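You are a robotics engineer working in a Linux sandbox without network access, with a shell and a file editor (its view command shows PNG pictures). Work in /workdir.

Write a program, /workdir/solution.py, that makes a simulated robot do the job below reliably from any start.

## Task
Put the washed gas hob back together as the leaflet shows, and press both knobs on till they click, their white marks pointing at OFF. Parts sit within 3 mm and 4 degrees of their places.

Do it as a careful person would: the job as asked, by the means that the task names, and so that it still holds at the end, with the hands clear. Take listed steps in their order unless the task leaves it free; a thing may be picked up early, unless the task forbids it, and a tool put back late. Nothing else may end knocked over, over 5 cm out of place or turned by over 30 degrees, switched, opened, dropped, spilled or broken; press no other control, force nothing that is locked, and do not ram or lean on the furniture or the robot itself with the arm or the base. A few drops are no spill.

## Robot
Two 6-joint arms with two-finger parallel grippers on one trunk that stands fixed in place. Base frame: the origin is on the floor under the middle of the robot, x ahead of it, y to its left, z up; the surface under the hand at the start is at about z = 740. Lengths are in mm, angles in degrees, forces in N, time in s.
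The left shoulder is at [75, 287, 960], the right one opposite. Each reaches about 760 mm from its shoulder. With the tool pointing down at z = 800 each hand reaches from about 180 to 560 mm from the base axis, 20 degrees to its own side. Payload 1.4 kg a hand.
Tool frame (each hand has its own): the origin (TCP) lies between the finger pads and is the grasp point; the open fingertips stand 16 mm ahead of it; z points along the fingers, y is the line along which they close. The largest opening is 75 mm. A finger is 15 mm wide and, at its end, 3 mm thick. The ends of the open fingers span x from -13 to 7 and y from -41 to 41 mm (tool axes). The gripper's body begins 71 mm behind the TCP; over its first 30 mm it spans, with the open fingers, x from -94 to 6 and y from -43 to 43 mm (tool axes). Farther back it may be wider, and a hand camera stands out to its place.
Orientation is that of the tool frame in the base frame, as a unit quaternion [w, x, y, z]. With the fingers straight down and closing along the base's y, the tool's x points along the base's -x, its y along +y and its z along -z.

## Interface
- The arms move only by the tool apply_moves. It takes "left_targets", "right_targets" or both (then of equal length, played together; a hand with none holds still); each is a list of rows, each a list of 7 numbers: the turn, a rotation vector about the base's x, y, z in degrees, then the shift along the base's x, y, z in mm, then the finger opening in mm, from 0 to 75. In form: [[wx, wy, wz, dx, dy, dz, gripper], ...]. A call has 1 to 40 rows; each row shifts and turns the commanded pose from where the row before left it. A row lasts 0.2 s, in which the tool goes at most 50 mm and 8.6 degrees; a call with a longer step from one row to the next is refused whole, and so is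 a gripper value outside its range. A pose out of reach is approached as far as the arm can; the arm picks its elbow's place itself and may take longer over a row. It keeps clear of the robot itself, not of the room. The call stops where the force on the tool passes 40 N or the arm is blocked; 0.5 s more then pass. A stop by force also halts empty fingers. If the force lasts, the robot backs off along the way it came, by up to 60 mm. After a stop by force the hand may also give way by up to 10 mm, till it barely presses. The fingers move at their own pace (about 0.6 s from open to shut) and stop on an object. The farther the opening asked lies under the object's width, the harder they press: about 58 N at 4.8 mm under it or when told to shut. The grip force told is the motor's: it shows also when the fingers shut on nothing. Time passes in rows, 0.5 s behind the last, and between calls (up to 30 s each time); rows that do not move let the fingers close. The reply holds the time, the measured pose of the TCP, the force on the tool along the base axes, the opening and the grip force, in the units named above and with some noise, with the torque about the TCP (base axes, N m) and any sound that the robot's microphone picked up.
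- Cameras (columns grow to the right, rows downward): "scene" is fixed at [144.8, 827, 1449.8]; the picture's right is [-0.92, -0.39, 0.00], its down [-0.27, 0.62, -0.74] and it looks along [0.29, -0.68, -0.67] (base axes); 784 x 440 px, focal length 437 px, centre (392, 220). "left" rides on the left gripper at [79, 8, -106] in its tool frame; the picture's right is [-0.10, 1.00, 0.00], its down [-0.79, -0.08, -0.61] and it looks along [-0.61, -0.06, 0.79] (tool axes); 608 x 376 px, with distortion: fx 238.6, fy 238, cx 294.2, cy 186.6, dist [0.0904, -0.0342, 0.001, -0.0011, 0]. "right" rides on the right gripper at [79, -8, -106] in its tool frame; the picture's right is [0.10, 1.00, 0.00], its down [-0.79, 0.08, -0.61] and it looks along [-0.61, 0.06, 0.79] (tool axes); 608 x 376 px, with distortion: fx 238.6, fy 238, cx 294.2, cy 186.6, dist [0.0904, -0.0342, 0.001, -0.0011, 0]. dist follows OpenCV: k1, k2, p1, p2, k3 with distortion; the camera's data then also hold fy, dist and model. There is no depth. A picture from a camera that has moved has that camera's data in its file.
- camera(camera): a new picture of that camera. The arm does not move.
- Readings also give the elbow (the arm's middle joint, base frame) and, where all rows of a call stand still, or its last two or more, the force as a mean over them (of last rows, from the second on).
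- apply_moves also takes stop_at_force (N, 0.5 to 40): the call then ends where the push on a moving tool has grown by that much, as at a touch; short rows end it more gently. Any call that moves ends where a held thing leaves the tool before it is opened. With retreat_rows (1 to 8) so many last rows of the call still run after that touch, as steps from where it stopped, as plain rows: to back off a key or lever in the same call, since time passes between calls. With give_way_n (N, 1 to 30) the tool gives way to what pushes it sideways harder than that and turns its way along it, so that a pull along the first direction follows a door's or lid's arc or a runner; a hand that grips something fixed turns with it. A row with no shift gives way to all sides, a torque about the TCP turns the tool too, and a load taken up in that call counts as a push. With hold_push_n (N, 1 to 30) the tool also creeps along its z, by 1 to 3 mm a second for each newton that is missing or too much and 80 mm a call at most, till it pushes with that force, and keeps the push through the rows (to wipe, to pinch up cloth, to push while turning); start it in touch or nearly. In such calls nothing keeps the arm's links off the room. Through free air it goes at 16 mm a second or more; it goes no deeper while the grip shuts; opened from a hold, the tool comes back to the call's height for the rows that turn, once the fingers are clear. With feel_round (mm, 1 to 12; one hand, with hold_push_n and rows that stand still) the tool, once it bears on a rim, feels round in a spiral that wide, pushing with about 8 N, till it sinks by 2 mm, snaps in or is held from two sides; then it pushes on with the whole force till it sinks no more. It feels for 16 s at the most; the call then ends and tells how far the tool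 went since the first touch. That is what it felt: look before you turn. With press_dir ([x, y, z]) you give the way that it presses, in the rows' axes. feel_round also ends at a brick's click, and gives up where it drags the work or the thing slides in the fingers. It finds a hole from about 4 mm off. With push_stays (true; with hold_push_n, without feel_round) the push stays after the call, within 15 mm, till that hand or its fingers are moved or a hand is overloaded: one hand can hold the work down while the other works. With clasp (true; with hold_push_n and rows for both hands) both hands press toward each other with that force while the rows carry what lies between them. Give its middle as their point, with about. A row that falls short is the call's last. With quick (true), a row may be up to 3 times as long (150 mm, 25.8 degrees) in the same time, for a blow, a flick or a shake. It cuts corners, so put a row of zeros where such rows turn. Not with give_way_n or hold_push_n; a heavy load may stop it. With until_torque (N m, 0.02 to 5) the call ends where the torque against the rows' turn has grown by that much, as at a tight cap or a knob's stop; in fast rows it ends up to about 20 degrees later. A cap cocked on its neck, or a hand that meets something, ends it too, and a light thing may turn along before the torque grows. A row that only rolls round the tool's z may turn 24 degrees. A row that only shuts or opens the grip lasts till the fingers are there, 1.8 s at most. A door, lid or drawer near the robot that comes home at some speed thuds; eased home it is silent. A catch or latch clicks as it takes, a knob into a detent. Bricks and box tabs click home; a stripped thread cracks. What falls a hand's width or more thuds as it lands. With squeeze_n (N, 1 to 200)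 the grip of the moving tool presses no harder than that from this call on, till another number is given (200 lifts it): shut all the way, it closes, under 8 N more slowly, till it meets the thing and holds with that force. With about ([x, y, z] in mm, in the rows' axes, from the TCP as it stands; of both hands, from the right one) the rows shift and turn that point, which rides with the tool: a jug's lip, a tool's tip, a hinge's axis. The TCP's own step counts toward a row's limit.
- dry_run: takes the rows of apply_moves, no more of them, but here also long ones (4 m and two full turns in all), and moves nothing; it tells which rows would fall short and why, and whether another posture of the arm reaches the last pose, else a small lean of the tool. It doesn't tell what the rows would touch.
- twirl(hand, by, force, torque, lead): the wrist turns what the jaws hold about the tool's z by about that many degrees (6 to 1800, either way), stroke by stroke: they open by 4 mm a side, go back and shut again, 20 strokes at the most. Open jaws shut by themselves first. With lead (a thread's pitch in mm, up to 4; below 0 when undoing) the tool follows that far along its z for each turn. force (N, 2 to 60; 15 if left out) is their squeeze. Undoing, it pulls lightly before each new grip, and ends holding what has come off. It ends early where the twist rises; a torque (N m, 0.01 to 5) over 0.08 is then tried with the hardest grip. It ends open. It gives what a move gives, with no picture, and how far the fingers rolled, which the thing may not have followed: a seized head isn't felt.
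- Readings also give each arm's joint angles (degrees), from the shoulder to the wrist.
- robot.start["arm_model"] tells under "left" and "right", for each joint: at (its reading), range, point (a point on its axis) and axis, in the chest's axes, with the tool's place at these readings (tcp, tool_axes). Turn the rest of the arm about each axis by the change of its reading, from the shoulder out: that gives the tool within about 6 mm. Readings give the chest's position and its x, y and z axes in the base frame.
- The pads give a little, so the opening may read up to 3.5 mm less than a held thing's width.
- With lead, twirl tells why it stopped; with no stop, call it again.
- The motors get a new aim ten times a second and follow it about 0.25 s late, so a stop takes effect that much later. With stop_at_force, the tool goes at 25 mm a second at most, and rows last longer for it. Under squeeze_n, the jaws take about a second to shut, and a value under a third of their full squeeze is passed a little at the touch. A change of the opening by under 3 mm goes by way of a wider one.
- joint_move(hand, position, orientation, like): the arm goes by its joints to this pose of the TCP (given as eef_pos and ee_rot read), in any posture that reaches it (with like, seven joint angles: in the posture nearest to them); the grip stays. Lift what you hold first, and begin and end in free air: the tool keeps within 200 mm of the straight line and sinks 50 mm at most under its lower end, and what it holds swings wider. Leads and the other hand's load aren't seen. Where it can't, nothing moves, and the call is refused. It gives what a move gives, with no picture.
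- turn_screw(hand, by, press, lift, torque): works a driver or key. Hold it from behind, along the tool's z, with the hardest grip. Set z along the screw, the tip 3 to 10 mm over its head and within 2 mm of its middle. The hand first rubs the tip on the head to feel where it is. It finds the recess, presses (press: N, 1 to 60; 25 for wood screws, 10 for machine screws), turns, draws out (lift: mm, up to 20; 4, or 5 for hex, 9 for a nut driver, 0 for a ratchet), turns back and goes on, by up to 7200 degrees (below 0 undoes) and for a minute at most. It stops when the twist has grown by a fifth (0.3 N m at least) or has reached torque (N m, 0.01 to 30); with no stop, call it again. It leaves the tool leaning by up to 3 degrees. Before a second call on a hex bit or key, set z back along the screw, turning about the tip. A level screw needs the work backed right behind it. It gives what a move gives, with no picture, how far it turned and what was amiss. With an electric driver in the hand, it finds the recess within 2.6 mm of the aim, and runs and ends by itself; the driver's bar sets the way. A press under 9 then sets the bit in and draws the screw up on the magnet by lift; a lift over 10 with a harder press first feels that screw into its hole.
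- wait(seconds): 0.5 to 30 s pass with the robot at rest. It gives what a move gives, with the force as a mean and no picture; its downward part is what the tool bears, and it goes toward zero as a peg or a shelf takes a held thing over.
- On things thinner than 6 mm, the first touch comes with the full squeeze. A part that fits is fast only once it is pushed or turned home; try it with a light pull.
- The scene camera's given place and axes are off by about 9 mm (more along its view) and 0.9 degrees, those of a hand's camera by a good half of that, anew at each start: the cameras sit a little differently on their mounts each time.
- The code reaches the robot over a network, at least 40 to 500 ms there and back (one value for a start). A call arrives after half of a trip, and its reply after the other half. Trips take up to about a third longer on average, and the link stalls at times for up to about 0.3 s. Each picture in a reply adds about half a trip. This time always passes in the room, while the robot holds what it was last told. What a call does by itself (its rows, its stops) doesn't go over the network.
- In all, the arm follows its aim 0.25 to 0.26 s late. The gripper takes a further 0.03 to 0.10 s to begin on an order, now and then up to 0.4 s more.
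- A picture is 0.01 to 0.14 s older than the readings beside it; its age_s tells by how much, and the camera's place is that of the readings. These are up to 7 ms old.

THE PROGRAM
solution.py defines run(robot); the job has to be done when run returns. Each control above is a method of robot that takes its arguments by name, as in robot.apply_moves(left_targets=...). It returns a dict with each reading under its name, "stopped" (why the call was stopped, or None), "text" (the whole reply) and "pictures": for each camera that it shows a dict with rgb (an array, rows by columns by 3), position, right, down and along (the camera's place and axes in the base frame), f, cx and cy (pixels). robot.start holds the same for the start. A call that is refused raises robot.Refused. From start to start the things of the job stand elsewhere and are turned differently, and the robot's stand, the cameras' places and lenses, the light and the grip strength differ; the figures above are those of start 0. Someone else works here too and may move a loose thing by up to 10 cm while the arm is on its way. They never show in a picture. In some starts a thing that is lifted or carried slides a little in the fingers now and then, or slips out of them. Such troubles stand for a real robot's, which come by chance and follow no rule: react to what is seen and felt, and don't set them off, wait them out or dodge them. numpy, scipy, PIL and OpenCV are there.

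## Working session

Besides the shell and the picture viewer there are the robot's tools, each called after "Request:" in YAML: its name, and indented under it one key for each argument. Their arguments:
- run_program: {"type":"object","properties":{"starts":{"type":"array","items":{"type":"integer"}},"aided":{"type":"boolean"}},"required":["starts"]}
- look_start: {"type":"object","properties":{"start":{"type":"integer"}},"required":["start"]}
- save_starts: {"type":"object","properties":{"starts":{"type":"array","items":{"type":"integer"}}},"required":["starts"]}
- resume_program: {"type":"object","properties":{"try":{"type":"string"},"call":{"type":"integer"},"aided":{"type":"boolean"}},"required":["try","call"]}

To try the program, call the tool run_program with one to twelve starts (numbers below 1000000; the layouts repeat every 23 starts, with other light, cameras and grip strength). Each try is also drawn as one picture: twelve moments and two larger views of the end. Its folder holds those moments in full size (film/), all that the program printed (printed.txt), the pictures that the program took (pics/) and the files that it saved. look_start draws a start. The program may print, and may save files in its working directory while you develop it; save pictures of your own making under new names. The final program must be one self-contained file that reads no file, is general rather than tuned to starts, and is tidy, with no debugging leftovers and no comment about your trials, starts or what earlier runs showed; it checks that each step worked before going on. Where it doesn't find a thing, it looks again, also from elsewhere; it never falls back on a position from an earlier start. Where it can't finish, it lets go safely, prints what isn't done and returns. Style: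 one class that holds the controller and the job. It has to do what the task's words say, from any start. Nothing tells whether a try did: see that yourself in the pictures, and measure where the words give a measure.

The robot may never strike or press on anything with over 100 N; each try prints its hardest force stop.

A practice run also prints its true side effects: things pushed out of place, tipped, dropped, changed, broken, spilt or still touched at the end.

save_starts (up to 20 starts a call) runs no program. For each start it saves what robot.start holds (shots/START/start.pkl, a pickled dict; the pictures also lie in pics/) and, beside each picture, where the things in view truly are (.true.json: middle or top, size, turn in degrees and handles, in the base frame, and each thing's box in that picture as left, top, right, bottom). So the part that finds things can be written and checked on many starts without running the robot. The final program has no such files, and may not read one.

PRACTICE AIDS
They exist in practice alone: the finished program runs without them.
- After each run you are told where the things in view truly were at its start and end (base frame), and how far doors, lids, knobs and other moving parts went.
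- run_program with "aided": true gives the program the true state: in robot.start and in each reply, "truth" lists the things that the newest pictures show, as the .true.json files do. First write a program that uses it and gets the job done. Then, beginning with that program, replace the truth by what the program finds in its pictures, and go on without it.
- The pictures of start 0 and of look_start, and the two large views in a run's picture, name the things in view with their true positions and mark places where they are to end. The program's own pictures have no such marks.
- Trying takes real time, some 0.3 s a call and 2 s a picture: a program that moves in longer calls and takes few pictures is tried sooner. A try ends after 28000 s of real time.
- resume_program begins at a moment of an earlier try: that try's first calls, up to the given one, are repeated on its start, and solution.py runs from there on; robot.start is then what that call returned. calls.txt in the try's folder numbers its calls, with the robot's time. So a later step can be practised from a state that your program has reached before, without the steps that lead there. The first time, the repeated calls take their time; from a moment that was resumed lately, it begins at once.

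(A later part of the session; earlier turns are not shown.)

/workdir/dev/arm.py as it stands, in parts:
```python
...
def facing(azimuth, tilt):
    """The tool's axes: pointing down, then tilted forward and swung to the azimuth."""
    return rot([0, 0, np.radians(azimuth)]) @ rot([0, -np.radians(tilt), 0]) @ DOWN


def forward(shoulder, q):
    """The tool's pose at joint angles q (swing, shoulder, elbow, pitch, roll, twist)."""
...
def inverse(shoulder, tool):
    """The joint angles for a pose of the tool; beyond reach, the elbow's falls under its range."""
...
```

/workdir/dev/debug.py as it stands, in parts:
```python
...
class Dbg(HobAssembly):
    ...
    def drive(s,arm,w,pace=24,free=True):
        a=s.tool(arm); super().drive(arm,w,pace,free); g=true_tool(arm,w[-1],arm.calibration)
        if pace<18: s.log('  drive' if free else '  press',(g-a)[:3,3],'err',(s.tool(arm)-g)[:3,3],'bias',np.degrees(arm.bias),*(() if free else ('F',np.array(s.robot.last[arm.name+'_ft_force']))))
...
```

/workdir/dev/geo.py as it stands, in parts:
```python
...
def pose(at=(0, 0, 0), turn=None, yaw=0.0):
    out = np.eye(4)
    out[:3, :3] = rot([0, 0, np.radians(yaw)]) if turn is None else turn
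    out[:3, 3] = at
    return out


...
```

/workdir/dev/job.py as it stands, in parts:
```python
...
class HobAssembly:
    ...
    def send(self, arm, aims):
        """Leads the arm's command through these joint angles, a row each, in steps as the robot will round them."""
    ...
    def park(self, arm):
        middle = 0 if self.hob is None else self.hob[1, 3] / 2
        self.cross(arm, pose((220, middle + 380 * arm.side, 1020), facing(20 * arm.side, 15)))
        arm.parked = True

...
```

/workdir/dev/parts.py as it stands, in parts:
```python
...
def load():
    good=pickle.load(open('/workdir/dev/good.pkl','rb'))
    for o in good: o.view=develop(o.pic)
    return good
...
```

View /workdir/runs/020_start8/film.png

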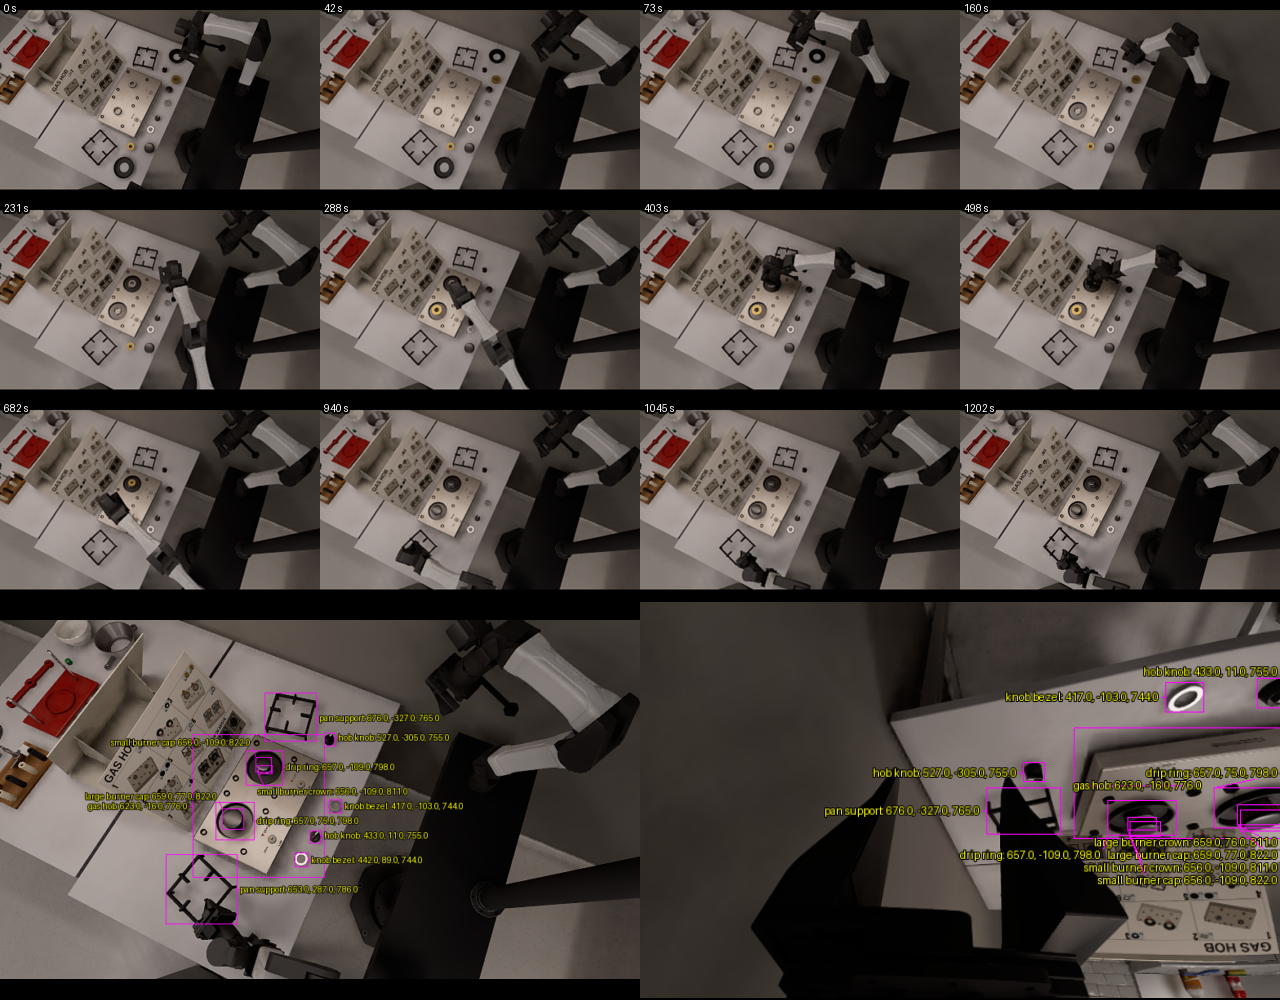

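```bash
cd /workdir; W=175 dev/lg 020_start8 546 612 "look" | head -80; sed -n 558,564p runs/020_start8/calls.txt | cut -c1-300
```

```text
546 examine small burner cap q 0.00 share 0.70 n 19 [-0.1 0.1 0 | -0.1 0 0.0]
546 examine small burner cap q 0.65 share 0.69 n 22 [-0.1 0.7 0.4 | -0.8 0.6 0.0]
546 SEATED small burner cap True [-0.1 0.7 0.4 | -0.8 0.6 0.0]
546 INSTALL pan support 0
546 PLAN pan support left grip (-47, 0, 0) tilt 34 az -19 -> -1 cost 1.7 final [654.4 74.4 791.] 0.0s
547 cross right [220. -389.1 1020.] err [0.7 -1.1 2.3]
548 cross left [609.3 313.4 835.2] err [1. 3.2 8.3]
549 examine pan support q 0.99 share 0.99 n 405 [0.8 -0.5 -0.5 | 0 0.1 0.0]
550 drive [-0.3 -2.9 -27.6] err [2.4 -0.7 6.6] bias [-0.1 0.9 -1.6 1.2 0. 0.]
551 drive [-2.3 -0.8 -34.2] err [0.2 0.6 2.3] bias [-0.1 1.1 -1.6 1.1 0. 0.]
552 examine pan support q 0.98 share 0.98 n 391 [0.4 -2.2 -0.2 | -0.1 0 -0.2]
553 drive [-0.6 -3. -2.4] err [1.3 2.8 2.8] bias [-0.1 1.2 -1.5 0.9 0. 0.]
554 examine pan support q 0.99 share 0.99 n 395 [-0.5 2.1 0.1 | 0 0 0.2]
555 drive [-1.3 0.9 -2.8] err [0.7 -0.7 2.] bias [-0.1 1.3 -1.6 1.1 0. 0.]
556 examine pan support q 1.00 share 1.00 n 400 [-0.1 0.1 0.3 | 0 0.1 0.0]
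557 fingers 0 6.8 moved [0. -0.3 -0.4]
558 drive [-0.1 0.2 24.7] err [-7. -0.2 -18.8] bias [-0.1 0.2 -1.8 1. 0. 0.]
559 load q 0.97 0.00 [0.1 0.1 -0.4 | 0.4 0 -0.2] 
559 PUT pan support True
560 cross left [601.7 75. 873.2] err [-12.7 73. -3.8]
561 load q 0.93 0.00 [-0.1 0.3 -0.4 | 0.4 0.1 0.1] off [-19.3 89.3 25.3 | 10.7 5.0 7.6]
562 REPLY ['stopped in row 15 (left hand): the arm was blocked; the commanded pose is now the measured one']
562 TROUBLE the left arm was stopped: stopped in row 15 (left hand): the arm was blocked; the commanded pose is now the measured one
562 RECOVER left pan support 6.8
563 drive [0.7 2.8 29.6] err [2. -8.4 -10.] bias [-2.2 -0.8 -1.6 -3.7 0. 0.]
563 PUT pan support False
564 cross left [610.5 312.6 816.1] err [4.8 -27.8 -4.4]
565 load q 0.99 0.00 [0 0 -0.4 | 0.2 0 -0.1] off [12.9 -28.2 19.6 | -1.1 0.4 -2.8]
566 drive [-2.5 27.8 -12.8] err [1.1 -8. 0.7] bias [-0.2 -2.3 1. -5.3 0.5 0.]
567 load q 0.98 0.00 [0 0 -0.4 | 0.2 0.1 -0.1] off [6.3 -7.9 8.7 | -0.6 -0.6 -1.1]
568 drive [-1.2 8. -0.9] err [-1.6 -7.7 -2.6] bias [-0. -2.6 1.2 -5.7 0.5 0.]
569 load q 0.98 0.00 [0.1 0 -0.4 | 0.2 0 -0.1] off [3.1 -8.0 4.7 | -0.5 -0.2 -0.7]
570 drive [1.7 7.7 2.8] err [0.2 -6.6 0.8] bias [0.1 -2.7 1.4 -6. 0.5 0.]
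571 load q 0.97 0.00 [0.1 0 -0.4 | 0.2 0 -0.2] off [4.8 -6.2 8.8 | -0.3 -0.7 -0.6]
572 drive [-0.1 6.6 -0.9] err [0.5 -4.7 0.6] bias [0.1 -2.7 1.5 -6. 0.5 0.]
573 load q 0.97 0.00 [0 0 -0.4 | 0.2 0.1 -0.2] off [4.8 -3.9 8.7 | -0.1 -0.9 -0.3]
573 trim [-0.2 5.4] 0.3
574 drive [-0.2 3.7 -0.5] err [1.7 -2. 0.] bias [0.1 -2.7 1.5 -5.4 1. -0.3]
575 load q 0.97 0.00 [0 0 -0.4 | 0.2 0.1 -0.2] off [6.0 -1.1 8.5 | 0.5 -1.2 0.0]
576 press [-3.1 -1.1 -13.] err [-0.7 0.5 5.5] bias [0.1 -2.7 1.5 -5.4 1. -0.3] F [-1.6 1.2 0.6]
577 load q 0.97 0.00 [0 -0.2 -0.4 | 0.1 0.1 -0.2] off [1.9 -3.2 0 | 0 -0.5 0.0]
579 fingers 20 19.8 moved [-0. 0.3 0.]
580 drive [-0. 0.6 42.4] err [-0. -4.9 -7.4] bias [0. -1.1 1.2 -1. 0. 0.]
580 RECOVER right None 58.9
580 PLAN pan support left grip (-47, 0, 0) tilt 55 az -19 -> -1 cost 4.5 final [654.4 74.4 791.] 0.0s
581 cross left [607.1 309.5 830.8] err [0.7 -10.8 0.4]
582 examine pan support q 0.91 share 0.91 n 353 [0.4 0.7 1.5 | 0.4 -0.3 0.0]
583 drive [-0.2 8.6 -17.6] err [1. -2.1 7.2] bias [0.1 -0.7 1.4 -1.2 1.3 -0.2]
584 drive [-1.3 7.1 -35.2] err [1.3 -5.3 4.7] bias [0.1 -0.5 1.5 -1.3 2. -0.2]
585 examine pan support q 0.87 share 0.87 n 295 [0 0 -0.1 | 0.1 0.2 0.0]
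586 drive [-1.3 2.4 -4.8] err [-1.9 0.3 0.2] bias [0.1 -0.4 1.5 -1.5 2. -0.2]
587 examine pan support q 0.85 share 0.85 n 287 [-0.2 0 0.3 | -0.1 -0.1 0.0]
588 fingers 0 6.8 moved [0.7 0.3 0.1]
589 drive [-0.1 0.1 24.7] err [-7.4 -0.4 -17.8] bias [0.1 -1.3 1.5 -1.8 2. -0.2]
590 load q 0.85 0.00 [0.1 0.2 -1.0 | 0.1 0.1 0.1] 
590 PUT pan support True
591 cross left [597.4 75.1 869.5] err [-20.3 101.3 -12.2]
592 load q 0.35 0.60 SLID [-2.8 3.1 -3.8 | 1.2 3.5 2.7] off [-33.9 129.9 15.0 | 15.7 9.3 17.4]
593 REPLY ['stopped in row 27 (left hand): the arm was blocked; the commanded pose is now the measured one']
593 TROUBLE the left arm was stopped: stopped in row 27 (left hand): the arm was blocked; the commanded pose is now the measured one
593 RECOVER left pan support 6.8
594 drive [-0.1 0.1 30.] err [0.8 -0.5 -19.7] bias [0.1 -1.7 -1. -5.4 2. -0.2]
594 PUT pan support False
595 cross left [606.5 311. 812.4] err [6.3 0.4 4.5]
596 load q 0.14 0.88 SLID [-13.1 -2.6 -10.9 | -0.8 14.7 -2.7] off [-7.3 0.1 18.5 | -0.9 14.7 -2.4]
597 drive [-4.1 -3.3 -23.8] err [2.5 4.1 10.8] bias [-0.1 -0.8 0.5 -7.9 2. -1.3]
598 load q 0.89 0.00 [0 0 0 | 0 0 -0.0] off [4.6 2.8 19.2 | -1.5 -0.6 0.7]
599 drive [-2.8 -1.4 -11.4] err [2.7 0.1 11.3] bias [-0.3 0.3 0.7 -9.2 2. -2.3]
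600 load q 0.89 0.00 [0 0 0 | 0 0 -0.0] off [5.2 1.7 19.3 | -1.1 -0.7 0.5]
601 drive [-2.8 0.8 -11.4] err [2.2 -0.5 11.1] bias [-0.3 1.4 0.7 -10.2 2. -2.9]
602 load q 0.88 0.00 [0 0 0 | 0 0 -0.0] off [4.5 2.2 19.1 | -0.5 -0.8 0.6]
603 drive [-2.1 -0.9 -11.1] err [1.8 0.6 11.2] bias [-0.3 2.4 0.7 -11.1 2. -3.6]
604 load q 0.88 0.00 [0 0 0 | 0 0 -0.0] off [4.4 1.8 19.4 | -0.4 -1.0 0.5]
605 drive [-1.8 -0.2 -11.2] err [1.8 0.2 10.8] bias [-0.3 3.4 0.7 -11.8 2. -4.2]
606 load q 0.88 0.00 [0 0 0 | 0 0 -0.0] off [4.5 1.9 19.0 | -0.4 -1.0 0.5]
607 drive [-1.8 0.1 -10.8] err [1.8 -0. 10.6] bias [-0.3 4.4 0.7 -12.6 2. -4.8]
608 load q 0.88 0.00 [0 0 0 | 0 0 -0.0] off [4.4 1.9 18.8 | -0.3 -1.0 0.4]
609 REPLY ['stopped in row 5 (left hand): the force on the tool passed its limit at 41 N (the readings are from after the stop); the commanded pose is now the measured one']
609 RECOVER left pan support 6.8
610 drive [-0.2 2.8 29.5] err [-2. 0. -24.1] bias [-0.3 1.3 -0.2 -7.2 2. -4.8]
558 951.0 s apply_moves
559 951.1 s camera
560 957.6 s apply_moves
561 957.7 s camera
562 962.1 s apply_moves
563 964.1 s apply_moves
564 969.8 s apply_moves
```

```bash
cd /workdir; W=150 dev/lg 020_start8 141 200 | head -90
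```

```text
141 look 58 left hob 0.85 329 innov [0.2 -0.2 0.4 | 0 0 -0.0]
141 examine small burner crown q 0.87 share 0.87 n 84 [-0.3 -0.2 -0.2 | 0 -0.1 -0.0]
141 PLAN small burner crown right grip (0, 0, 0) tilt 34 az 30 -> 19 cost 2.1 final [652.2 -111.6 802.] 0.2s
142 cross left [220. 370.9 1020.] err [0.2 -0.2 0.1]
143 cross right [525.2 -19.7 854.7] err [0.5 -2.6 3.5]
144 look 59 right hob 0.86 424 innov [0.5 1.4 -0.1 | -0.2 0 -0.1]
144 examine small burner crown q 0.91 share 0.91 n 100 [-0.3 0.2 0.2 | 0 -0.2 0.0]
145 drive [0.3 1.5 -21.1] err [1.5 2.5 6.9] bias [-0. 0. 0.2 -0.2 0. 0.]
146 drive [-3.3 0.1 -26.6] err [2.1 -3.2 0.5] bias [-0. 0.1 0. -0. 0. 0.]
147 look 60 right hob 0.47 185 innov [0 -0.9 0 | 0.1 0 0.1]
147 examine small burner crown q 0.89 share 0.89 n 98 [-1.5 1.7 -0.9 | 0 0 -0.0]
147 trim [-2.8 2.7] None
148 drive [-2.1 2.1 -0.2] err [-0.5 0.7 1.] bias [-0. 0.1 0. -0.2 -0. 0.]
149 look 61 right hob 0.84 326 innov [-0.5 -1.8 -0.3 | 0.1 0 0.0]
149 examine small burner crown q 0.92 share 0.92 n 101 [1.4 -1.6 1.0 | -0.1 0 -0.0]
150 fingers 0 42.9 moved [0.1 -0.1 0.]
151 drive [-0.2 0.1 24.7] err [-4.8 -2.9 -10.7] bias [-0. -0.4 -0.3 -0.4 -0. 0.]
152 look 62 right hob 0.81 381 innov [0.5 -0.2 0.6 | 0 0.1 0.0]
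152 load q 0.83 0.00 [0 -0.2 -0.2 | 0 -0.3 0.0] 
152 PUT small burner crown True
153 cross right [645.8 -114.1 863.1] err [-1.2 0.9 -4.5]
154 look 63 right hob 0.51 161 innov [0.1 0.6 -0.1 | 0 -0.1 0.0]
154 load q 0.77 0.00 [-0.1 -0.2 -0.2 | 0 -0.1 0.0] off [-1.7 1.6 28.4 | -0.1 0.8 0.1]
155 drive [2.2 1.6 -12.6] err [-0.4 -3. -7.1] bias [-0. -1.1 0.4 -0.9 -0. 0.]
156 look 64 right hob 0.81 208 innov [1.2 0.9 0.2 | -0.1 0.1 -0.1]
156 load q 0.79 0.00 [-0.1 -0.1 -0.2 | 0 -0.1 -0.0] off [-0.8 0.7 8.1 | -0.1 0.2 0.0]
157 drive [3. -2.4 7.8] err [-1.5 2. -1.6] bias [-0. -1.3 0.8 -1.3 -0. 0.]
158 look 65 right hob 0.81 218 innov [-0.1 -0.5 -0.1 | 0 0 0.0]
158 load q 0.71 0.00 [0.1 0 -0.1 | 0.2 -0.6 -0.0] off [1.1 -0.4 14.7 | 0.1 -0.9 -0.1]
159 press [-2. -0.1 -20.1] err [1.9 0.3 5.4] bias [-0. -1.3 0.8 -1.3 -0. 0.] F [5.9 1.2 1.6]
160 look 66 right hob 0.82 207 innov [-0.3 0.6 -0.5 | -0.1 -0.1 0.0]
160 load q 0.61 0.63 [0 -0.1 -0.2 | 0 -0.3 0.0] off [0.6 0.5 0.4 | 0.1 -0.3 -0.0]
162 fingers 58 57.8 moved [1.9 0.6 3.8]
163 drive [0. -0.2 34.2] err [-6.3 -1.6 -16.1] bias [0. -1.5 1.4 -1.5 0. 0.]
164 look 67 right hob 0.19 60 innov [-0.2 -0.3 0.2 | 0 0 0.0]
164 examine small burner crown q 0.00 share 0.17 n 18 [-0.1 0 -0.3 | 0 0 0.0]
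164 examine small burner crown q 0.25 share 0.25 n 31 [-1.2 -0.4 -0.9 | 1.2 -1.7 -0.0]
164 SEATED small burner crown False [-1.2 -0.4 -0.9 | 1.2 -1.7 0.0]
164 PLAN small burner crown right grip (0, 0, 0) tilt 40 az -11 -> 19 cost 4.0 final [652.2 -111.6 802.] 0.1s
165 cross right [644. -110.8 864.5] err [1.5 0.8 7.6]
166 look 68 right hob 0.86 167 innov [-0.1 0.1 0.3 | -0.1 0 -0.0]
166 examine small burner crown q 0.74 share 0.74 n 84 [0.9 0.2 1.3 | -1.3 1.2 0.0]
167 drive [-0. -3.2 -24.1] err [1.7 5.2 11.1] bias [0. -0.6 0.6 -0.6 -0. 0.]
168 drive [-3.3 -0.1 -30.4] err [3.2 -1.4 7.7] bias [0. -0.1 0.3 -0.2 -0. 0.]
169 look 69 right hob 0.80 166 innov [-1.4 0.4 -0.7 | -0.1 -0.1 0.1]
169 examine small burner crown q 0.81 share 0.81 n 87 [0.2 0 -0.1 | 0.4 -0.3 0.0]
170 drive [-2.5 -2.2 -9.7] err [0.3 1.2 1.1] bias [0. -0.2 0.5 -0.3 -0. 0.]
171 look 70 right hob 0.74 170 innov [-0.2 0.1 -0.2 | 0 -0.1 0.0]
171 examine small burner crown q 0.71 share 0.71 n 74 [-1.1 0 0.6 | -0.8 0.3 -0.0]
172 fingers 0 42.9 moved [0.6 -0. -0.9]
173 drive [0.3 -0.3 25.3] err [-4.6 -1.2 -6.4] bias [0. -0.4 0.6 -1. -0. 0.]
174 look 71 right hob 0.82 210 innov [1.1 -0.4 0.7 | 0 0 -0.0]
174 load q 0.78 0.00 [-0.2 -0.3 -0.2 | -0.3 -0.3 -0.0] 
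174 PUT small burner crown True
175 cross right [648. -113. 860.9] err [-3.8 0.4 -10.6]
176 look 72 right hob 0.83 247 innov [-0.5 -1.6 0.2 | 0.2 0 0.1]
176 load q 0.83 0.00 [0 -0.1 -0.3 | -0.1 -0.4 -0.0] off [-3.2 1.4 22.5 | 0.6 1.1 -0.4]
177 drive [4.3 1.5 -6.6] err [-2.7 -1.8 -10.6] bias [0. -0.4 0.4 -0.9 -0. 0.]
178 look 73 right hob 0.84 215 innov [0 0.5 -0.3 | 0 0 0.0]
178 load q 0.78 0.00 [0 -0.2 -0.2 | -0.1 -0.4 0.0] off [-1.8 0.3 5.7 | -0.1 0.4 -0.1]
179 drive [3.5 0.4 10.6] err [-2.1 2.2 -5.2] bias [0. -0.4 0.5 -1.2 -0. 0.]
180 look 74 right hob 0.84 221 innov [0.1 0.4 -0.1 | 0 0 -0.0]
180 load q 0.62 0.67 [-0.1 -0.1 -0.2 | -0.2 -0.3 -0.0] off [1.0 1.8 11.0 | -0.4 0.1 0.1]
181 drive [2. -1.6 5.] err [-0.6 2.3 -2.7] bias [-0. -0.4 1. -1.5 -0. 0.]
182 look 75 right hob 0.85 231 innov [-0.2 0.1 -0.2 | 0 0 -0.0]
182 load q 0.66 0.00 [-0.1 -0.2 -0.3 | -0.3 -0.2 0.0] off [2.7 1.5 13.5 | -0.6 -0.2 0.2]
182 trim [0.1 -2.4] None
183 drive [-0.6 -0.6 -0.5] err [-1.4 -3. -2.5] bias [-0. -0.4 1. -1.6 0.1 0.]
184 look 76 right hob 0.81 215 innov [-0.1 -0.4 0.2 | 0 0 -0.0]
184 load q 0.59 0.61 [0 -0.1 -0.2 | -0.1 -0.4 0.0] off [-1.5 -0.7 10.4 | -0.9 0.6 -0.5]
185 drive [2.6 0.1 5.5] err [-3.1 1.1 -9.6] bias [-0. -0.4 0.6 -1.3 0.1 0.]
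186 look 77 right hob 0.81 209 innov [-0.2 0 -0.1 | 0 0 0.0]
186 load q 0.76 0.00 [-0.1 -0.1 -0.2 | -0.1 -0.2 0.0] off [-0.8 0.8 6.4 | -0.2 0.3 0.0]
187 drive [2.3 1.3 9.5] err [-2.2 0.3 -9.9] bias [0.1 -0.4 0.2 -1. 0.1 0.]
188 look 78 right hob 0.68 172 innov [0 -0.6 0.5 | 0.1 0 0.0]
188 load q 0.76 0.00 [0 -0.1 -0.2 | -0.1 -0.2 -0.0] off [0.5 1.3 5.8 | -0.2 0.1 0.1]
189 drive [2.6 -2.1 10.5] err [-1.7 3.8 -5.7] bias [-0. -0.4 0.4 -1.2 0.1 0.]
190 look 79 right hob 0.82 214 innov [0.3 0.8 -0.3 | -0.1 0 -0.0]
190 load q 0.68 0.00 [-0.1 -0.2 -0.2 | -0.3 -0.2 -0.0] off [2.1 2.9 10.6 | -0.5 -0.1 0.3]
191 drive [1.7 -3. 5.1] err [-1. 1.8 -2.6] bias [-0. -0.4 0.4 -1.1 0.1 0.]
192 press [-1.4 0.1 -18.2] err [6.4 1.5 13.1] bias [-0. -0.4 0.4 -1.1 0.1 0.] F [1.8 -0.3 3.3]
193 look 80 right hob 0.82 214 innov [-0.7 0.1 -0.6 | 0 -0.1 0.0]
193 load q 0.60 0.63 [-0.1 -0.1 -0.2 | -0.2 -0.3 -0.0] off [7.6 -0.3 9.0 | -0.8 -1.7 0.3]
194 drive [-6.1 -3.1 18.1] err [-1.7 -2.2 -8.6] bias [-0.1 -0.7 0. -0.9 0.1 0.]
195 look 81 right hob 0.83 232 innov [0.6 1.0 0.7 | -0.1 0.1 -0.0]
195 load q 0.81 0.00 [-0.1 -0.2 -0.2 | -0.2 -0.2 0.0] off [-2.7 1.9 17.4 | 0.3 1.0 0.1]
196 drive [5.2 -1.9 -1.4] err [-2.4 3.1 -5.7] bias [-0.1 -0.7 -0. -1. 0.1 0.]
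197 look 82 right hob 0.85 225 innov [0.3 -0.4 0.1 | 0.1 0 0.0]
197 load q 0.61 0.63 [-0.1 -0.2 -0.2 | -0.2 -0.3 0.0] off [0.4 0.6 10.1 | 0 -0.2 0.1]
198 drive [1.2 1.9 6.2] err [-0. 1.5 -0.3] bias [0.1 -0.7 0.3 -1.2 0.1 0.]
```

```bash
cd /workdir; cat > solution.py <<'E'
import sys; sys.path.insert(0,'/workdir/dev')
from debug import *
def run(robot):
    d=Dbg(robot); rec=[]; rng=np.random.default_rng(1); t0=time.time()
    for arm in d.arms: d.park(arm)
    for arm in d.arms:
        for r,tilt,z in ((260,5,930),(400,10,900),(500,20,900),(560,30,900),(620,40,900),(660,55,920)):
            q0=inverse(arm.shoulder,pose((60+r,340*arm.side,z),facing(0,tilt)))
            for k in range(7):
                s=np.array([(-1)**k,(-1)**k,(-1)**(k//2),(-1)**(k//2+k),(-1)**k,(-1)**(k//2)])
                if k>=4: s=s*np.array([1,-1,1,1,1,1])
                aim=q0+s*np.radians([2,2.5,2.5,3,3,3]); a0=inverse(0,arm.command); before=arm.q.copy()
                n=int(np.degrees(np.abs(aim-a0)).max()/2.2)+3; t=time.time()
                rp=d.send(arm,[a0+(aim-a0)*(1-np.cos(np.pi*i/n))/2 for i in range(1,n+1)]+[aim])
                rec.append(dict(side=arm.side,aim=inverse(0,arm.command),before=before,q=arm.q.copy(),F=rp[arm.name+'_ft_force'],T=rp[arm.name+'_ft_torque'],rows=n+1,dt=time.time()-t))
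        d.drive(arm,[inverse(arm.shoulder,pose((300,340*arm.side,1020),facing(0,10)))])
    t=time.time(); d.robot.camera(camera='left'); print('cam',time.time()-t,'total',time.time()-t0)
    pickle.dump(rec,open('rec.pkl','wb'))
E
```

```text
(no output)
```

Request:
run_program:
  starts: [8,21,1]
  aided: true

```text
start 8: the program ran to its end; ended at 188 s after 89 calls; force stops 0; side effects: none; picture: runs/021_start8/film.png
truly, at the start (base frame, mm): gas hob middle [621.0, -15.0, 776.0], turned -90.0 degrees; drip ring middle [484.0, 338.0, 748.0], turned -165.0 degrees; large burner crown middle [430.0, -268.0, 749.0], turned -96.0 degrees; large burner cap middle [402.0, 188.0, 748.0], turned 7.0 degrees; pan support middle [659.0, 299.0, 765.0], turned -108.0 degrees; knob bezel middle [442.0, 89.0, 744.0], turned 140.0 degrees; drip ring middle [492.0, -433.0, 748.0], turned -106.0 degrees; small burner crown middle [502.0, 224.0, 749.0], turned 45.0 degrees; small burner cap middle [443.0, -186.0, 748.0], turned -61.0 degrees; pan support middle [676.0, -327.0, 765.0], turned 101.0 degrees; knob bezel middle [417.0, -103.0, 744.0], turned 168.0 degrees; hob knob middle [433.0, 11.0, 755.0], turned 160.0 degrees; hob knob middle [527.0, -305.0, 755.0], turned 165.0 degrees
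truly, at the end (base frame, mm): gas hob middle [621.0, -15.0, 776.0], turned -90.0 degrees; drip ring middle [484.0, 338.0, 748.0], turned -165.0 degrees; large burner crown middle [430.0, -268.0, 749.0], turned -96.0 degrees; large burner cap middle [402.0, 188.0, 748.0], turned 7.0 degrees; pan support middle [659.0, 299.0, 765.0], turned -108.0 degrees; knob bezel middle [442.0, 89.0, 744.0], turned 140.0 degrees; drip ring middle [492.0, -433.0, 748.0], turned -106.0 degrees; small burner crown middle [502.0, 224.0, 749.0], turned 45.0 degrees; small burner cap middle [443.0, -186.0, 748.0], turned -61.0 degrees; pan support middle [676.0, -327.0, 765.0], turned 101.0 degrees; knob bezel middle [417.0, -103.0, 744.0], turned 168.0 degrees; hob knob middle [433.0, 11.0, 755.0], turned 160.0 degrees; hob knob middle [527.0, -305.0, 755.0], turned 165.0 degrees
cam 0.878267765045166 total 70.55340695381165

start 21: the program ran to its end; ended at 196 s after 89 calls; force stops 0; side effects: none; picture: runs/021_start21/film.png
truly, at the start (base frame, mm): gas hob middle [658.0, 2.0, 776.0], turned -89.0 degrees; drip ring middle [432.0, 414.0, 748.0], turned -73.0 degrees; large burner crown middle [424.0, -235.0, 749.0], turned -92.0 degrees; large burner cap middle [449.0, 202.0, 748.0], turned -81.0 degrees; pan support middle [641.0, 328.0, 765.0], turned 61.0 degrees; knob bezel middle [430.0, 67.0, 744.0], turned -129.0 degrees; drip ring middle [541.0, -367.0, 748.0], turned -82.0 degrees; small burner crown middle [463.0, 293.0, 749.0], turned 97.0 degrees; small burner cap middle [489.0, -122.0, 748.0], turned -96.0 degrees; pan support middle [718.0, -318.0, 765.0], turned -21.0 degrees; knob bezel middle [402.0, -58.0, 744.0], turned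 108.0 degrees; hob knob middle [467.0, -30.0, 755.0], turned -96.0 degrees; hob knob middle [579.0, -261.0, 755.0], turned -135.0 degrees
truly, at the end (base frame, mm): gas hob middle [658.0, 2.0, 776.0], turned -89.0 degrees; drip ring middle [432.0, 414.0, 748.0], turned -73.0 degrees; large burner crown middle [424.0, -235.0, 749.0], turned -92.0 degrees; large burner cap middle [449.0, 202.0, 748.0], turned -81.0 degrees; pan support middle [641.0, 328.0, 765.0], turned 61.0 degrees; knob bezel middle [430.0, 67.0, 744.0], turned -129.0 degrees; drip ring middle [541.0, -367.0, 748.0], turned -82.0 degrees; small burner crown middle [463.0, 293.0, 749.0], turned 97.0 degrees; small burner cap middle [489.0, -122.0, 748.0], turned -96.0 degrees; pan support middle [718.0, -318.0, 765.0], turned -21.0 degrees; knob bezel middle [402.0, -58.0, 744.0], turned 108.0 degrees; hob knob middle [467.0, -30.0, 755.0], turned -96.0 degrees; hob knob middle [579.0, -261.0, 755.0], turned -135.0 degrees
cam 0.933734655380249 total 73.2093334197998

start 1: the program ran to its end; ended at 192 s after 89 calls; force stops 0; side effects: none; picture: runs/021_start1/film.png
truly, at the start (base frame, mm): gas hob middle [615.0, -40.0, 776.0], turned -90.0 degrees; drip ring middle [502.0, 332.0, 748.0], turned 124.0 degrees; large burner crown middle [454.0, -301.0, 749.0], turned -87.0 degrees; large burner cap middle [415.0, 124.0, 748.0], turned -103.0 degrees; pan support middle [682.0, 289.0, 765.0], turned -86.0 degrees; knob bezel middle [452.0, 44.0, 744.0], turned -98.0 degrees; drip ring middle [532.0, -424.0, 748.0], turned -154.0 degrees; small burner crown middle [471.0, 207.0, 749.0], turned -41.0 degrees; small burner cap middle [405.0, -175.0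, 748.0], turned -85.0 degrees; pan support middle [755.0, -386.0, 765.0], turned 138.0 degrees; knob bezel middle [443.0, -111.0, 744.0], turned -106.0 degrees; hob knob middle [441.0, -29.0, 755.0], turned 88.0 degrees; hob knob middle [556.0, -313.0, 755.0], turned 22.0 degrees; pot of basil middle [90.0, 720.0, 1000.0], turned 90.0 degrees; colander middle [330.0, 780.0, 953.0], turned 110.0 degrees
truly, at the end (base frame, mm): gas hob middle [615.0, -40.0, 776.0], turned -90.0 degrees; drip ring middle [502.0, 332.0, 748.0], turned 124.0 degrees; large burner crown middle [454.0, -301.0, 749.0], turned -87.0 degrees; large burner cap middle [415.0, 124.0, 748.0], turned -103.0 degrees; pan support middle [682.0, 289.0, 765.0], turned -86.0 degrees; knob bezel middle [452.0, 44.0, 744.0], turned -98.0 degrees; drip ring middle [532.0, -424.0, 748.0], turned -154.0 degrees; small burner crown middle [471.0, 207.0, 749.0], turned -41.0 degrees; small burner cap middle [405.0, -175.0, 748.0], turned -85.0 degrees; pan support middle [755.0, -386.0, 765.0], turned 138.0 degrees; knob bezel middle [443.0, -111.0, 744.0], turned -106.0 degrees; hob knob middle [441.0, -29.0, 755.0], turned 88.0 degrees; hob knob middle [556.0, -313.0, 755.0], turned 22.0 degrees; pot of basil middle [90.0, 720.0, 1000.0], turned 90.0 degrees
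cam 0.9723656177520752 total 71.87449145317078
```

```bash
cd /workdir; cat > /tmp/fr.py <<'E'
import sys; sys.path.insert(0,'/workdir/dev')
from job import *
import pickle
np.set_printoptions(precision=2,suppress=True,linewidth=200)
for run in ('021_start8','021_start21','021_start1'):
    R=pickle.load(open(f'/workdir/runs/{run}/rec.pkl','rb'))
    for side in (1,-1):
        r=[x for x in R if x['side']==side]
        print(run,side)
        for g in range(6):
            G=r[7*g+1:7*g+7]; A=np.array([x['aim']-x['q'] for x in G]); S=np.array([np.sign(x['q']-x['before'])*(np.abs(x['q']-x['before'])>.01) for x in G])
            up=np.array([np.degrees(A[S[:,j]>0,j]).mean() for j in range(6)]); dn=np.array([np.degrees(A[S[:,j]<0,j]).mean() for j in range(6)])
            sd=np.array([max(np.degrees(A[S[:,j]>0,j]).std(),np.degrees(A[S[:,j]<0,j]).std()) for j in range(6)])
            q=np.mean([x['q'] for x in G],0)
            if run=='021_start8' or g in(0,3,5): print(' q',np.degrees(q[1:4]).round(),'lag',(up-dn)/2,'bias',(up+dn)/2,'sd',sd[1:4])
    print(np.mean([x['dt'] for x in R]),np.mean([x['rows'] for x in R]))
E
python3 /tmp/fr.py
```

```text
021_start8 1
 q [  3. 111.  59.] lag [0.26 0.73 0.38 0.47 0.41 0.5 ] bias [ 0.01 -0.11 -0.14  0.    0.1   0.06] sd [0.08 0.21 0.08]
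 q [30. 83. 56.] lag [0.24 0.75 0.38 0.31 0.46 0.43] bias [-0.06 -0.19 -0.04 -0.27  0.11  0.05] sd [0.15 0.13 0.29]
 q [45. 59. 55.] lag [0.29 0.87 0.22 0.64 0.46 0.45] bias [-0.02 -0.25  0.36 -0.13 -0.02  0.01] sd [0.35 0.4  0.65]
 q [51. 50. 48.] lag [0.18 0.88 0.19 0.5  0.52 0.48] bias [ 0.07 -0.44  0.67 -0.57  0.06  0.18] sd [0.64 0.78 0.62]
 q [60. 39. 40.] lag [0.22 0.94 0.35 0.   0.4  0.38] bias [ 0.05  0.09  0.02 -0.29  0.05  0.01] sd [0.48 0.59 0.33]
 q [55. 51. 18.] lag [0.17 0.93 0.24 0.63 0.48 0.42] bias [-0.09 -0.35  0.37 -0.5   0.1   0.18] sd [0.09 0.12 0.43]
021_start8 -1
 q [  3. 111.  59.] lag [0.3  0.63 0.3  0.35 0.35 0.3 ] bias [-0.05 -0.08  0.03 -0.05  0.06 -0.05] sd [0.09 0.25 0.18]
 q [30. 83. 56.] lag [0.23 0.77 0.42 0.1  0.41 0.18] bias [-0.02 -0.18  0.01 -0.05 -0.03 -0.14] sd [0.1  0.46 0.29]
 q [45. 59. 55.] lag [0.27 0.92 0.05 0.48 0.42 0.23] bias [ 0.01 -0.21  0.01  0.07 -0.    0.11] sd [0.28 0.54 0.27]
 q [51. 51. 47.] lag [0.22 0.85 0.6  0.03 0.5  0.35] bias [ 0.03 -0.1   0.14 -0.26  0.03 -0.1 ] sd [0.42 0.79 0.49]
 q [60. 39. 41.] lag [0.22 0.88 0.44 0.17 0.48 0.38] bias [-0.02 -0.02  0.15 -0.37  0.01  0.04] sd [0.66 0.71 0.65]
 q [55. 51. 18.] lag [0.24 0.9  0.63 0.4  0.43 0.4 ] bias [-0.02 -0.29  0.57 -0.74  0.14 -0.  ] sd [0.23 0.64 0.62]
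0.7607208149773734 7.023809523809524
021_start21 1
 q [  3. 111.  59.] lag [0.18 0.58 0.37 0.45 0.54 0.17] bias [-0.   -0.1  -0.14 -0.03  0.    0.08] sd [0.21 0.08 0.04]
 q [51. 50. 48.] lag [0.25 1.01 0.07 0.24 0.45 0.43] bias [-0.03 -0.3   0.5  -0.5   0.19  0.03] sd [0.31 0.8  0.34]
 q [55. 52. 18.] lag [ 0.19  0.78  0.08 -0.03  0.55  0.45] bias [-0.07 -0.14  0.09 -0.66  0.1   0.15] sd [0.25 0.45 0.47]
021_start21 -1
 q [  3. 111.  59.] lag [0.32 0.41 0.44 0.41 0.41 0.37] bias [-0.12 -0.16 -0.04  0.11  0.07  0.02] sd [0.16 0.22 0.09]
 q [51. 51. 47.] lag [0.23 0.83 0.41 0.01 0.46 0.3 ] bias [ 0.01 -0.05 -0.16 -0.29 -0.01 -0.04] sd [0.09 0.45 0.43]
 q [55. 51. 18.] lag [0.24 0.96 0.58 0.31 0.43 0.5 ] bias [-0.07 -0.51  0.68 -0.63  0.12  0.09] sd [0.28 0.62 0.39]
0.7822661655289787 7.023809523809524
021_start1 1
 q [  3. 111.  59.] lag [0.26 0.57 0.43 0.29 0.42 0.39] bias [-0.04 -0.2  -0.02 -0.05  0.07 -0.05] sd [0.11 0.02 0.26]
 q [51. 50. 47.] lag [0.21 1.14 0.05 0.23 0.42 0.3 ] bias [-0.03 -0.16  0.14 -0.26  0.06 -0.05] sd [0.17 0.64 0.37]
 q [55. 51. 17.] lag [0.22 0.99 0.35 0.3  0.4  0.48] bias [ 0.01 -0.31  0.39 -0.55 -0.09  0.13] sd [0.24 0.59 0.36]
021_start1 -1
 q [  3. 111.  59.] lag [0.23 0.54 0.55 0.25 0.5  0.39] bias [-0.04 -0.1  -0.01 -0.12  0.    0.04] sd [0.11 0.1  0.01]
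 q [51. 50. 47.] lag [0.22 0.94 0.51 0.45 0.48 0.48] bias [ 0.01 -0.18  0.21 -0.34  0.01  0.08] sd [0.17 0.46 0.02]
 q [55. 51. 17.] lag [0.23 0.92 0.45 0.43 0.4  0.38] bias [-0.01 -0.2   0.25 -0.48  0.05 -0.13] sd [0.09 0.35 0.15]
0.7732168975330534 7.023809523809524
```

```bash
cd /workdir; cat > /tmp/fr2.py <<'E'
import sys; sys.path.insert(0,'/workdir/dev')
from job import *
import pickle
np.set_printoptions(precision=2,suppress=True,linewidth=200)
for run,side in (('021_start8',1),('021_start21',-1)):
    R=[x for x in pickle.load(open(f'/workdir/runs/{run}/rec.pkl','rb')) if x['side']==side]
    for x in R[21:]:
        a,b=forward(0,x['aim']),forward(0,x['q'])
        print('q',np.degrees(x['q'][1:4]).round(),'step',np.degrees(x['q']-x['before'])[1:4].round(1),'aim-q',np.degrees(x['aim']-x['q'])[1:4],'sum %.2f'%np.degrees(x['aim']-x['q'])[1:4].sum(),'cart',(a-b)[[0,2],3].round(1),'F',x['F'],'Ty',x['T'][1])
E
python3 /tmp/fr2.py
```

```text
q [54. 53. 52.] step [ 9.1 -3.2 -1.6] aim-q [ 0.45  0.29 -0.59] sum 0.15 cart [ 0.5 -5.1] F [0.2, -0.5, 0.6] Ty 0.06
q [51. 51. 47.] step [-2.3 -1.2 -4.7] aim-q [-2.22  1.5  -1.93] sum -2.66 cart [ 4.  15.3] F [0.0, -0.5, -1.1] Ty 0.02
q [54. 48. 46.] step [ 2.2 -3.9 -1.2] aim-q [ 0.56  0.33 -0.72] sum 0.17 cart [ 0.5 -6.2] F [-1.7, -1.2, -0.3] Ty 0.01
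q [50. 48. 51.] step [-3.5  0.   4.9] aim-q [-0.91  0.33  0.34] sum -0.24 cart [-2.   6.2] F [3.1, -0.6, 0.3] Ty -0.05
q [50. 52. 51.] step [-0.3  4.1  0.8] aim-q [-0.63  1.28 -0.48] sum 0.16 cart [-3.  -0.8] F [2.8, -1.0, 1.1] Ty 0.0
q [54. 52. 45.] step [ 4.1  0.8 -5.9] aim-q [ 0.33  0.45 -0.55] sum 0.23 cart [-0.2 -4.9] F [0.9, 0.3, 0.5] Ty 0.04
q [50. 48. 45.] step [-3.9 -4.1 -0.3] aim-q [-0.83 -0.39 -0.29] sum -1.51 cart [ 2.3 11.2] F [0.0, 0.2, -1.0] Ty -0.06
q [61. 42. 44.] step [11.4 -6.2 -0.9] aim-q [ 1.29 -1.03 -0.01] sum 0.25 cart [ 1.8 -6.8] F [-3.1, -0.5, 0.8] Ty 0.02
q [58. 42. 38.] step [-3.2 -0.5 -6.1] aim-q [-0.5  -0.49  0.04] sum -0.96 cart [1.9 8.6] F [5.5, -0.3, 0.4] Ty 0.01
q [62. 37. 38.] step [ 3.6 -4.4 -0.1] aim-q [ 0.95 -1.13  0.11] sum -0.07 cart [ 1.7 -2.9] F [-5.8, -0.8, -1.2] Ty 0.01
q [59. 36. 45.] step [-2.9 -1.4  6.4] aim-q [-1.11  0.25 -0.28] sum -1.14 cart [ 0.9 10.6] F [-2.0, 0.5, -1.6] Ty -0.03
q [58. 41. 44.] step [-0.8  4.9 -0.2] aim-q [-0.28  0.37 -0.08] sum 0.01 cart [-1.1  0.7] F [3.3, -0.5, -0.3] Ty -0.01
q [62. 41. 39.] step [ 3.6  0.3 -5.4] aim-q [ 1.1   0.08 -0.62] sum 0.56 cart [  0.3 -10.7] F [-2.1, 0.1, 0.2] Ty 0.02
q [59. 36. 39.] step [-2.5 -4.7 -0.1] aim-q [-1.49 -0.12 -0.56] sum -2.17 cart [ 2.2 18.4] F [0.8, 0.2, -1.4] Ty -0.01
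q [58. 54. 22.] step [ -0.9  17.5 -17.2] aim-q [-0.21  0.4  -0.75] sum -0.56 cart [1.3 1.4] F [4.3, 0.3, -0.2] Ty 0.04
q [54. 54. 17.] step [-3.9  0.2 -5. ] aim-q [-1.33  0.22 -1.77] sum -2.88 cart [ 5.2 18.7] F [-0.6, -0.3, -1.9] Ty 0.03
q [58. 49. 16.] step [ 3.2 -5.  -0.9] aim-q [ 0.49  0.25 -0.84] sum -0.10 cart [ 1.1 -4.8] F [-5.8, -1.1, -0.7] Ty 0.0
q [54. 49. 21.] step [-3.3 -0.1  5.1] aim-q [-1.22  0.38  0.13] sum -0.71 cart [-1.3 10.5] F [2.6, 0.1, 0.0] Ty -0.07
q [54. 54. 21.] step [-0.3  4.8  0.5] aim-q [-0.96  0.62 -0.35] sum -0.70 cart [-0.6  7. ] F [6.1, -0.4, -0.2] Ty 0.0
q [57. 54. 16.] step [ 3.4  0.4 -5.1] aim-q [ 0.66  0.24 -1.26] sum -0.36 cart [ 2.2 -5.4] F [-3.8, -0.6, -0.6] Ty 0.08
q [54. 49. 16.] step [-3.  -4.8 -0.6] aim-q [-1.31  0.01 -0.65] sum -1.95 cart [ 1.2 17.1] F [4.6, 0.3, -0.6] Ty 0.04
q [53. 53. 51.] step [ 9.3 -3.4 -1.7] aim-q [ 0.77 -0.37 -0.13] sum 0.27 cart [ 1.  -4.8] F [-6.2, 0.0, 0.0] Ty 0.01
q [50. 53. 46.] step [-3.4 -0.5 -5.4] aim-q [-0.86  0.11 -0.76] sum -1.51 cart [2.9 8.8] F [2.8, -0.3, -0.5] Ty 0.07
q [53. 49. 45.] step [ 3.3 -4.  -0.8] aim-q [ 0.87 -0.86  0.07] sum 0.08 cart [ 2.1 -3.3] F [-6.3, -0.3, -1.8] Ty -0.01
q [50. 48. 51.] step [-3.3 -0.9  5.9] aim-q [-0.81  0.08  0.15] sum -0.59 cart [-0.8  7. ] F [-6.4, 0.8, -2.2] Ty -0.06
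q [50. 52. 52.] step [0.3 4.4 0.9] aim-q [-1.12  0.66 -0.71] sum -1.17 cart [1.5 7.4] F [7.1, -1.9, 0.0] Ty 0.05
q [53. 53. 46.] step [ 3.2  0.8 -6.1] aim-q [ 0.69 -0.17 -0.65] sum -0.13 cart [ 1.8 -4.6] F [-1.5, -0.4, -0.2] Ty 0.05
q [50. 49. 45.] step [-3.3 -4.3 -0.8] aim-q [-0.96 -0.91  0.13] sum -1.74 cart [ 3. 15.] F [3.6, -0.1, -1.8] Ty -0.03
q [62. 42. 44.] step [11.5 -7.  -1. ] aim-q [ 0.96 -0.65  0.41] sum 0.72 cart [-0.7 -6.4] F [-0.1, -0.6, 0.1] Ty 0.02
q [59. 40. 39.] step [-2.8 -1.3 -4.6] aim-q [-1.23  0.64 -0.98] sum -1.57 cart [ 2. 11.] F [-2.3, 0.6, -1.7] Ty -0.01
q [62. 37. 38.] step [ 2.9 -3.7 -1.6] aim-q [ 0.94 -0.74  0.6 ] sum 0.80 cart [-0.8 -6.4] F [-6.7, 0.8, -1.5] Ty -0.04
q [59. 35. 45.] step [-3.  -1.5  7.1] aim-q [-1.1   0.79 -0.58] sum -0.89 cart [0.  7.6] F [3.4, -0.4, 0.5] Ty -0.05
q [59. 41. 45.] step [ 0.4  5.4 -0. ] aim-q [-1.51  0.39 -0.52] sum -1.64 cart [ 2.4 14. ] F [-2.7, 1.0, -1.4] Ty 0.03
q [63. 40. 40.] step [ 3.6 -1.1 -4.9] aim-q [-0.09  1.44 -1.6 ] sum -0.26 cart [ 0.3 -5. ] F [-7.6, 0.1, -1.6] Ty -0.01
q [58. 36. 38.] step [-4.5 -3.7 -1.4] aim-q [-0.61  0.22 -0.24] sum -0.64 cart [0.4 5.8] F [-1.8, 0.1, -1.3] Ty -0.08
q [59. 54. 21.] step [  0.8  17.9 -17.1] aim-q [-1.1   0.33 -0.52] sum -1.30 cart [ 2.4 11. ] F [6.4, 0.1, -1.1] Ty 0.06
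q [55. 54. 16.] step [-4.4 -0.1 -5.1] aim-q [-1.75  0.41 -1.45] sum -2.79 cart [ 3.4 21. ] F [-2.5, 0.0, -1.8] Ty 0.02
q [58. 49. 15.] step [ 2.9 -5.3 -0.8] aim-q [ 0.37  0.7  -0.61] sum 0.47 cart [-0.7 -7.6] F [-6.4, -0.5, -0.2] Ty -0.05
q [55. 48. 21.] step [-3.  -0.2  5.3] aim-q [-1.57  0.89  0.07] sum -0.61 cart [-3.  10.7] F [4.3, 0.8, -0.9] Ty -0.05
q [54. 52. 22.] step [-0.2  4.1  0.8] aim-q [-1.41  1.87 -0.72] sum -0.26 cart [-3.1  4. ] F [5.0, -1.0, -0.1] Ty 0.02
q [57. 54. 16.] step [ 3.1  1.2 -6. ] aim-q [ 0.53  0.64 -0.76] sum 0.41 cart [-1.1 -8.3] F [2.4, 0.4, 0.5] Ty 0.06
q [54. 50. 15.] step [-3.4 -3.9 -0.3] aim-q [-1.09 -0.51 -0.51] sum -2.11 cart [ 2.4 18.2] F [3.5, 0.0, -0.5] Ty 0.01
```

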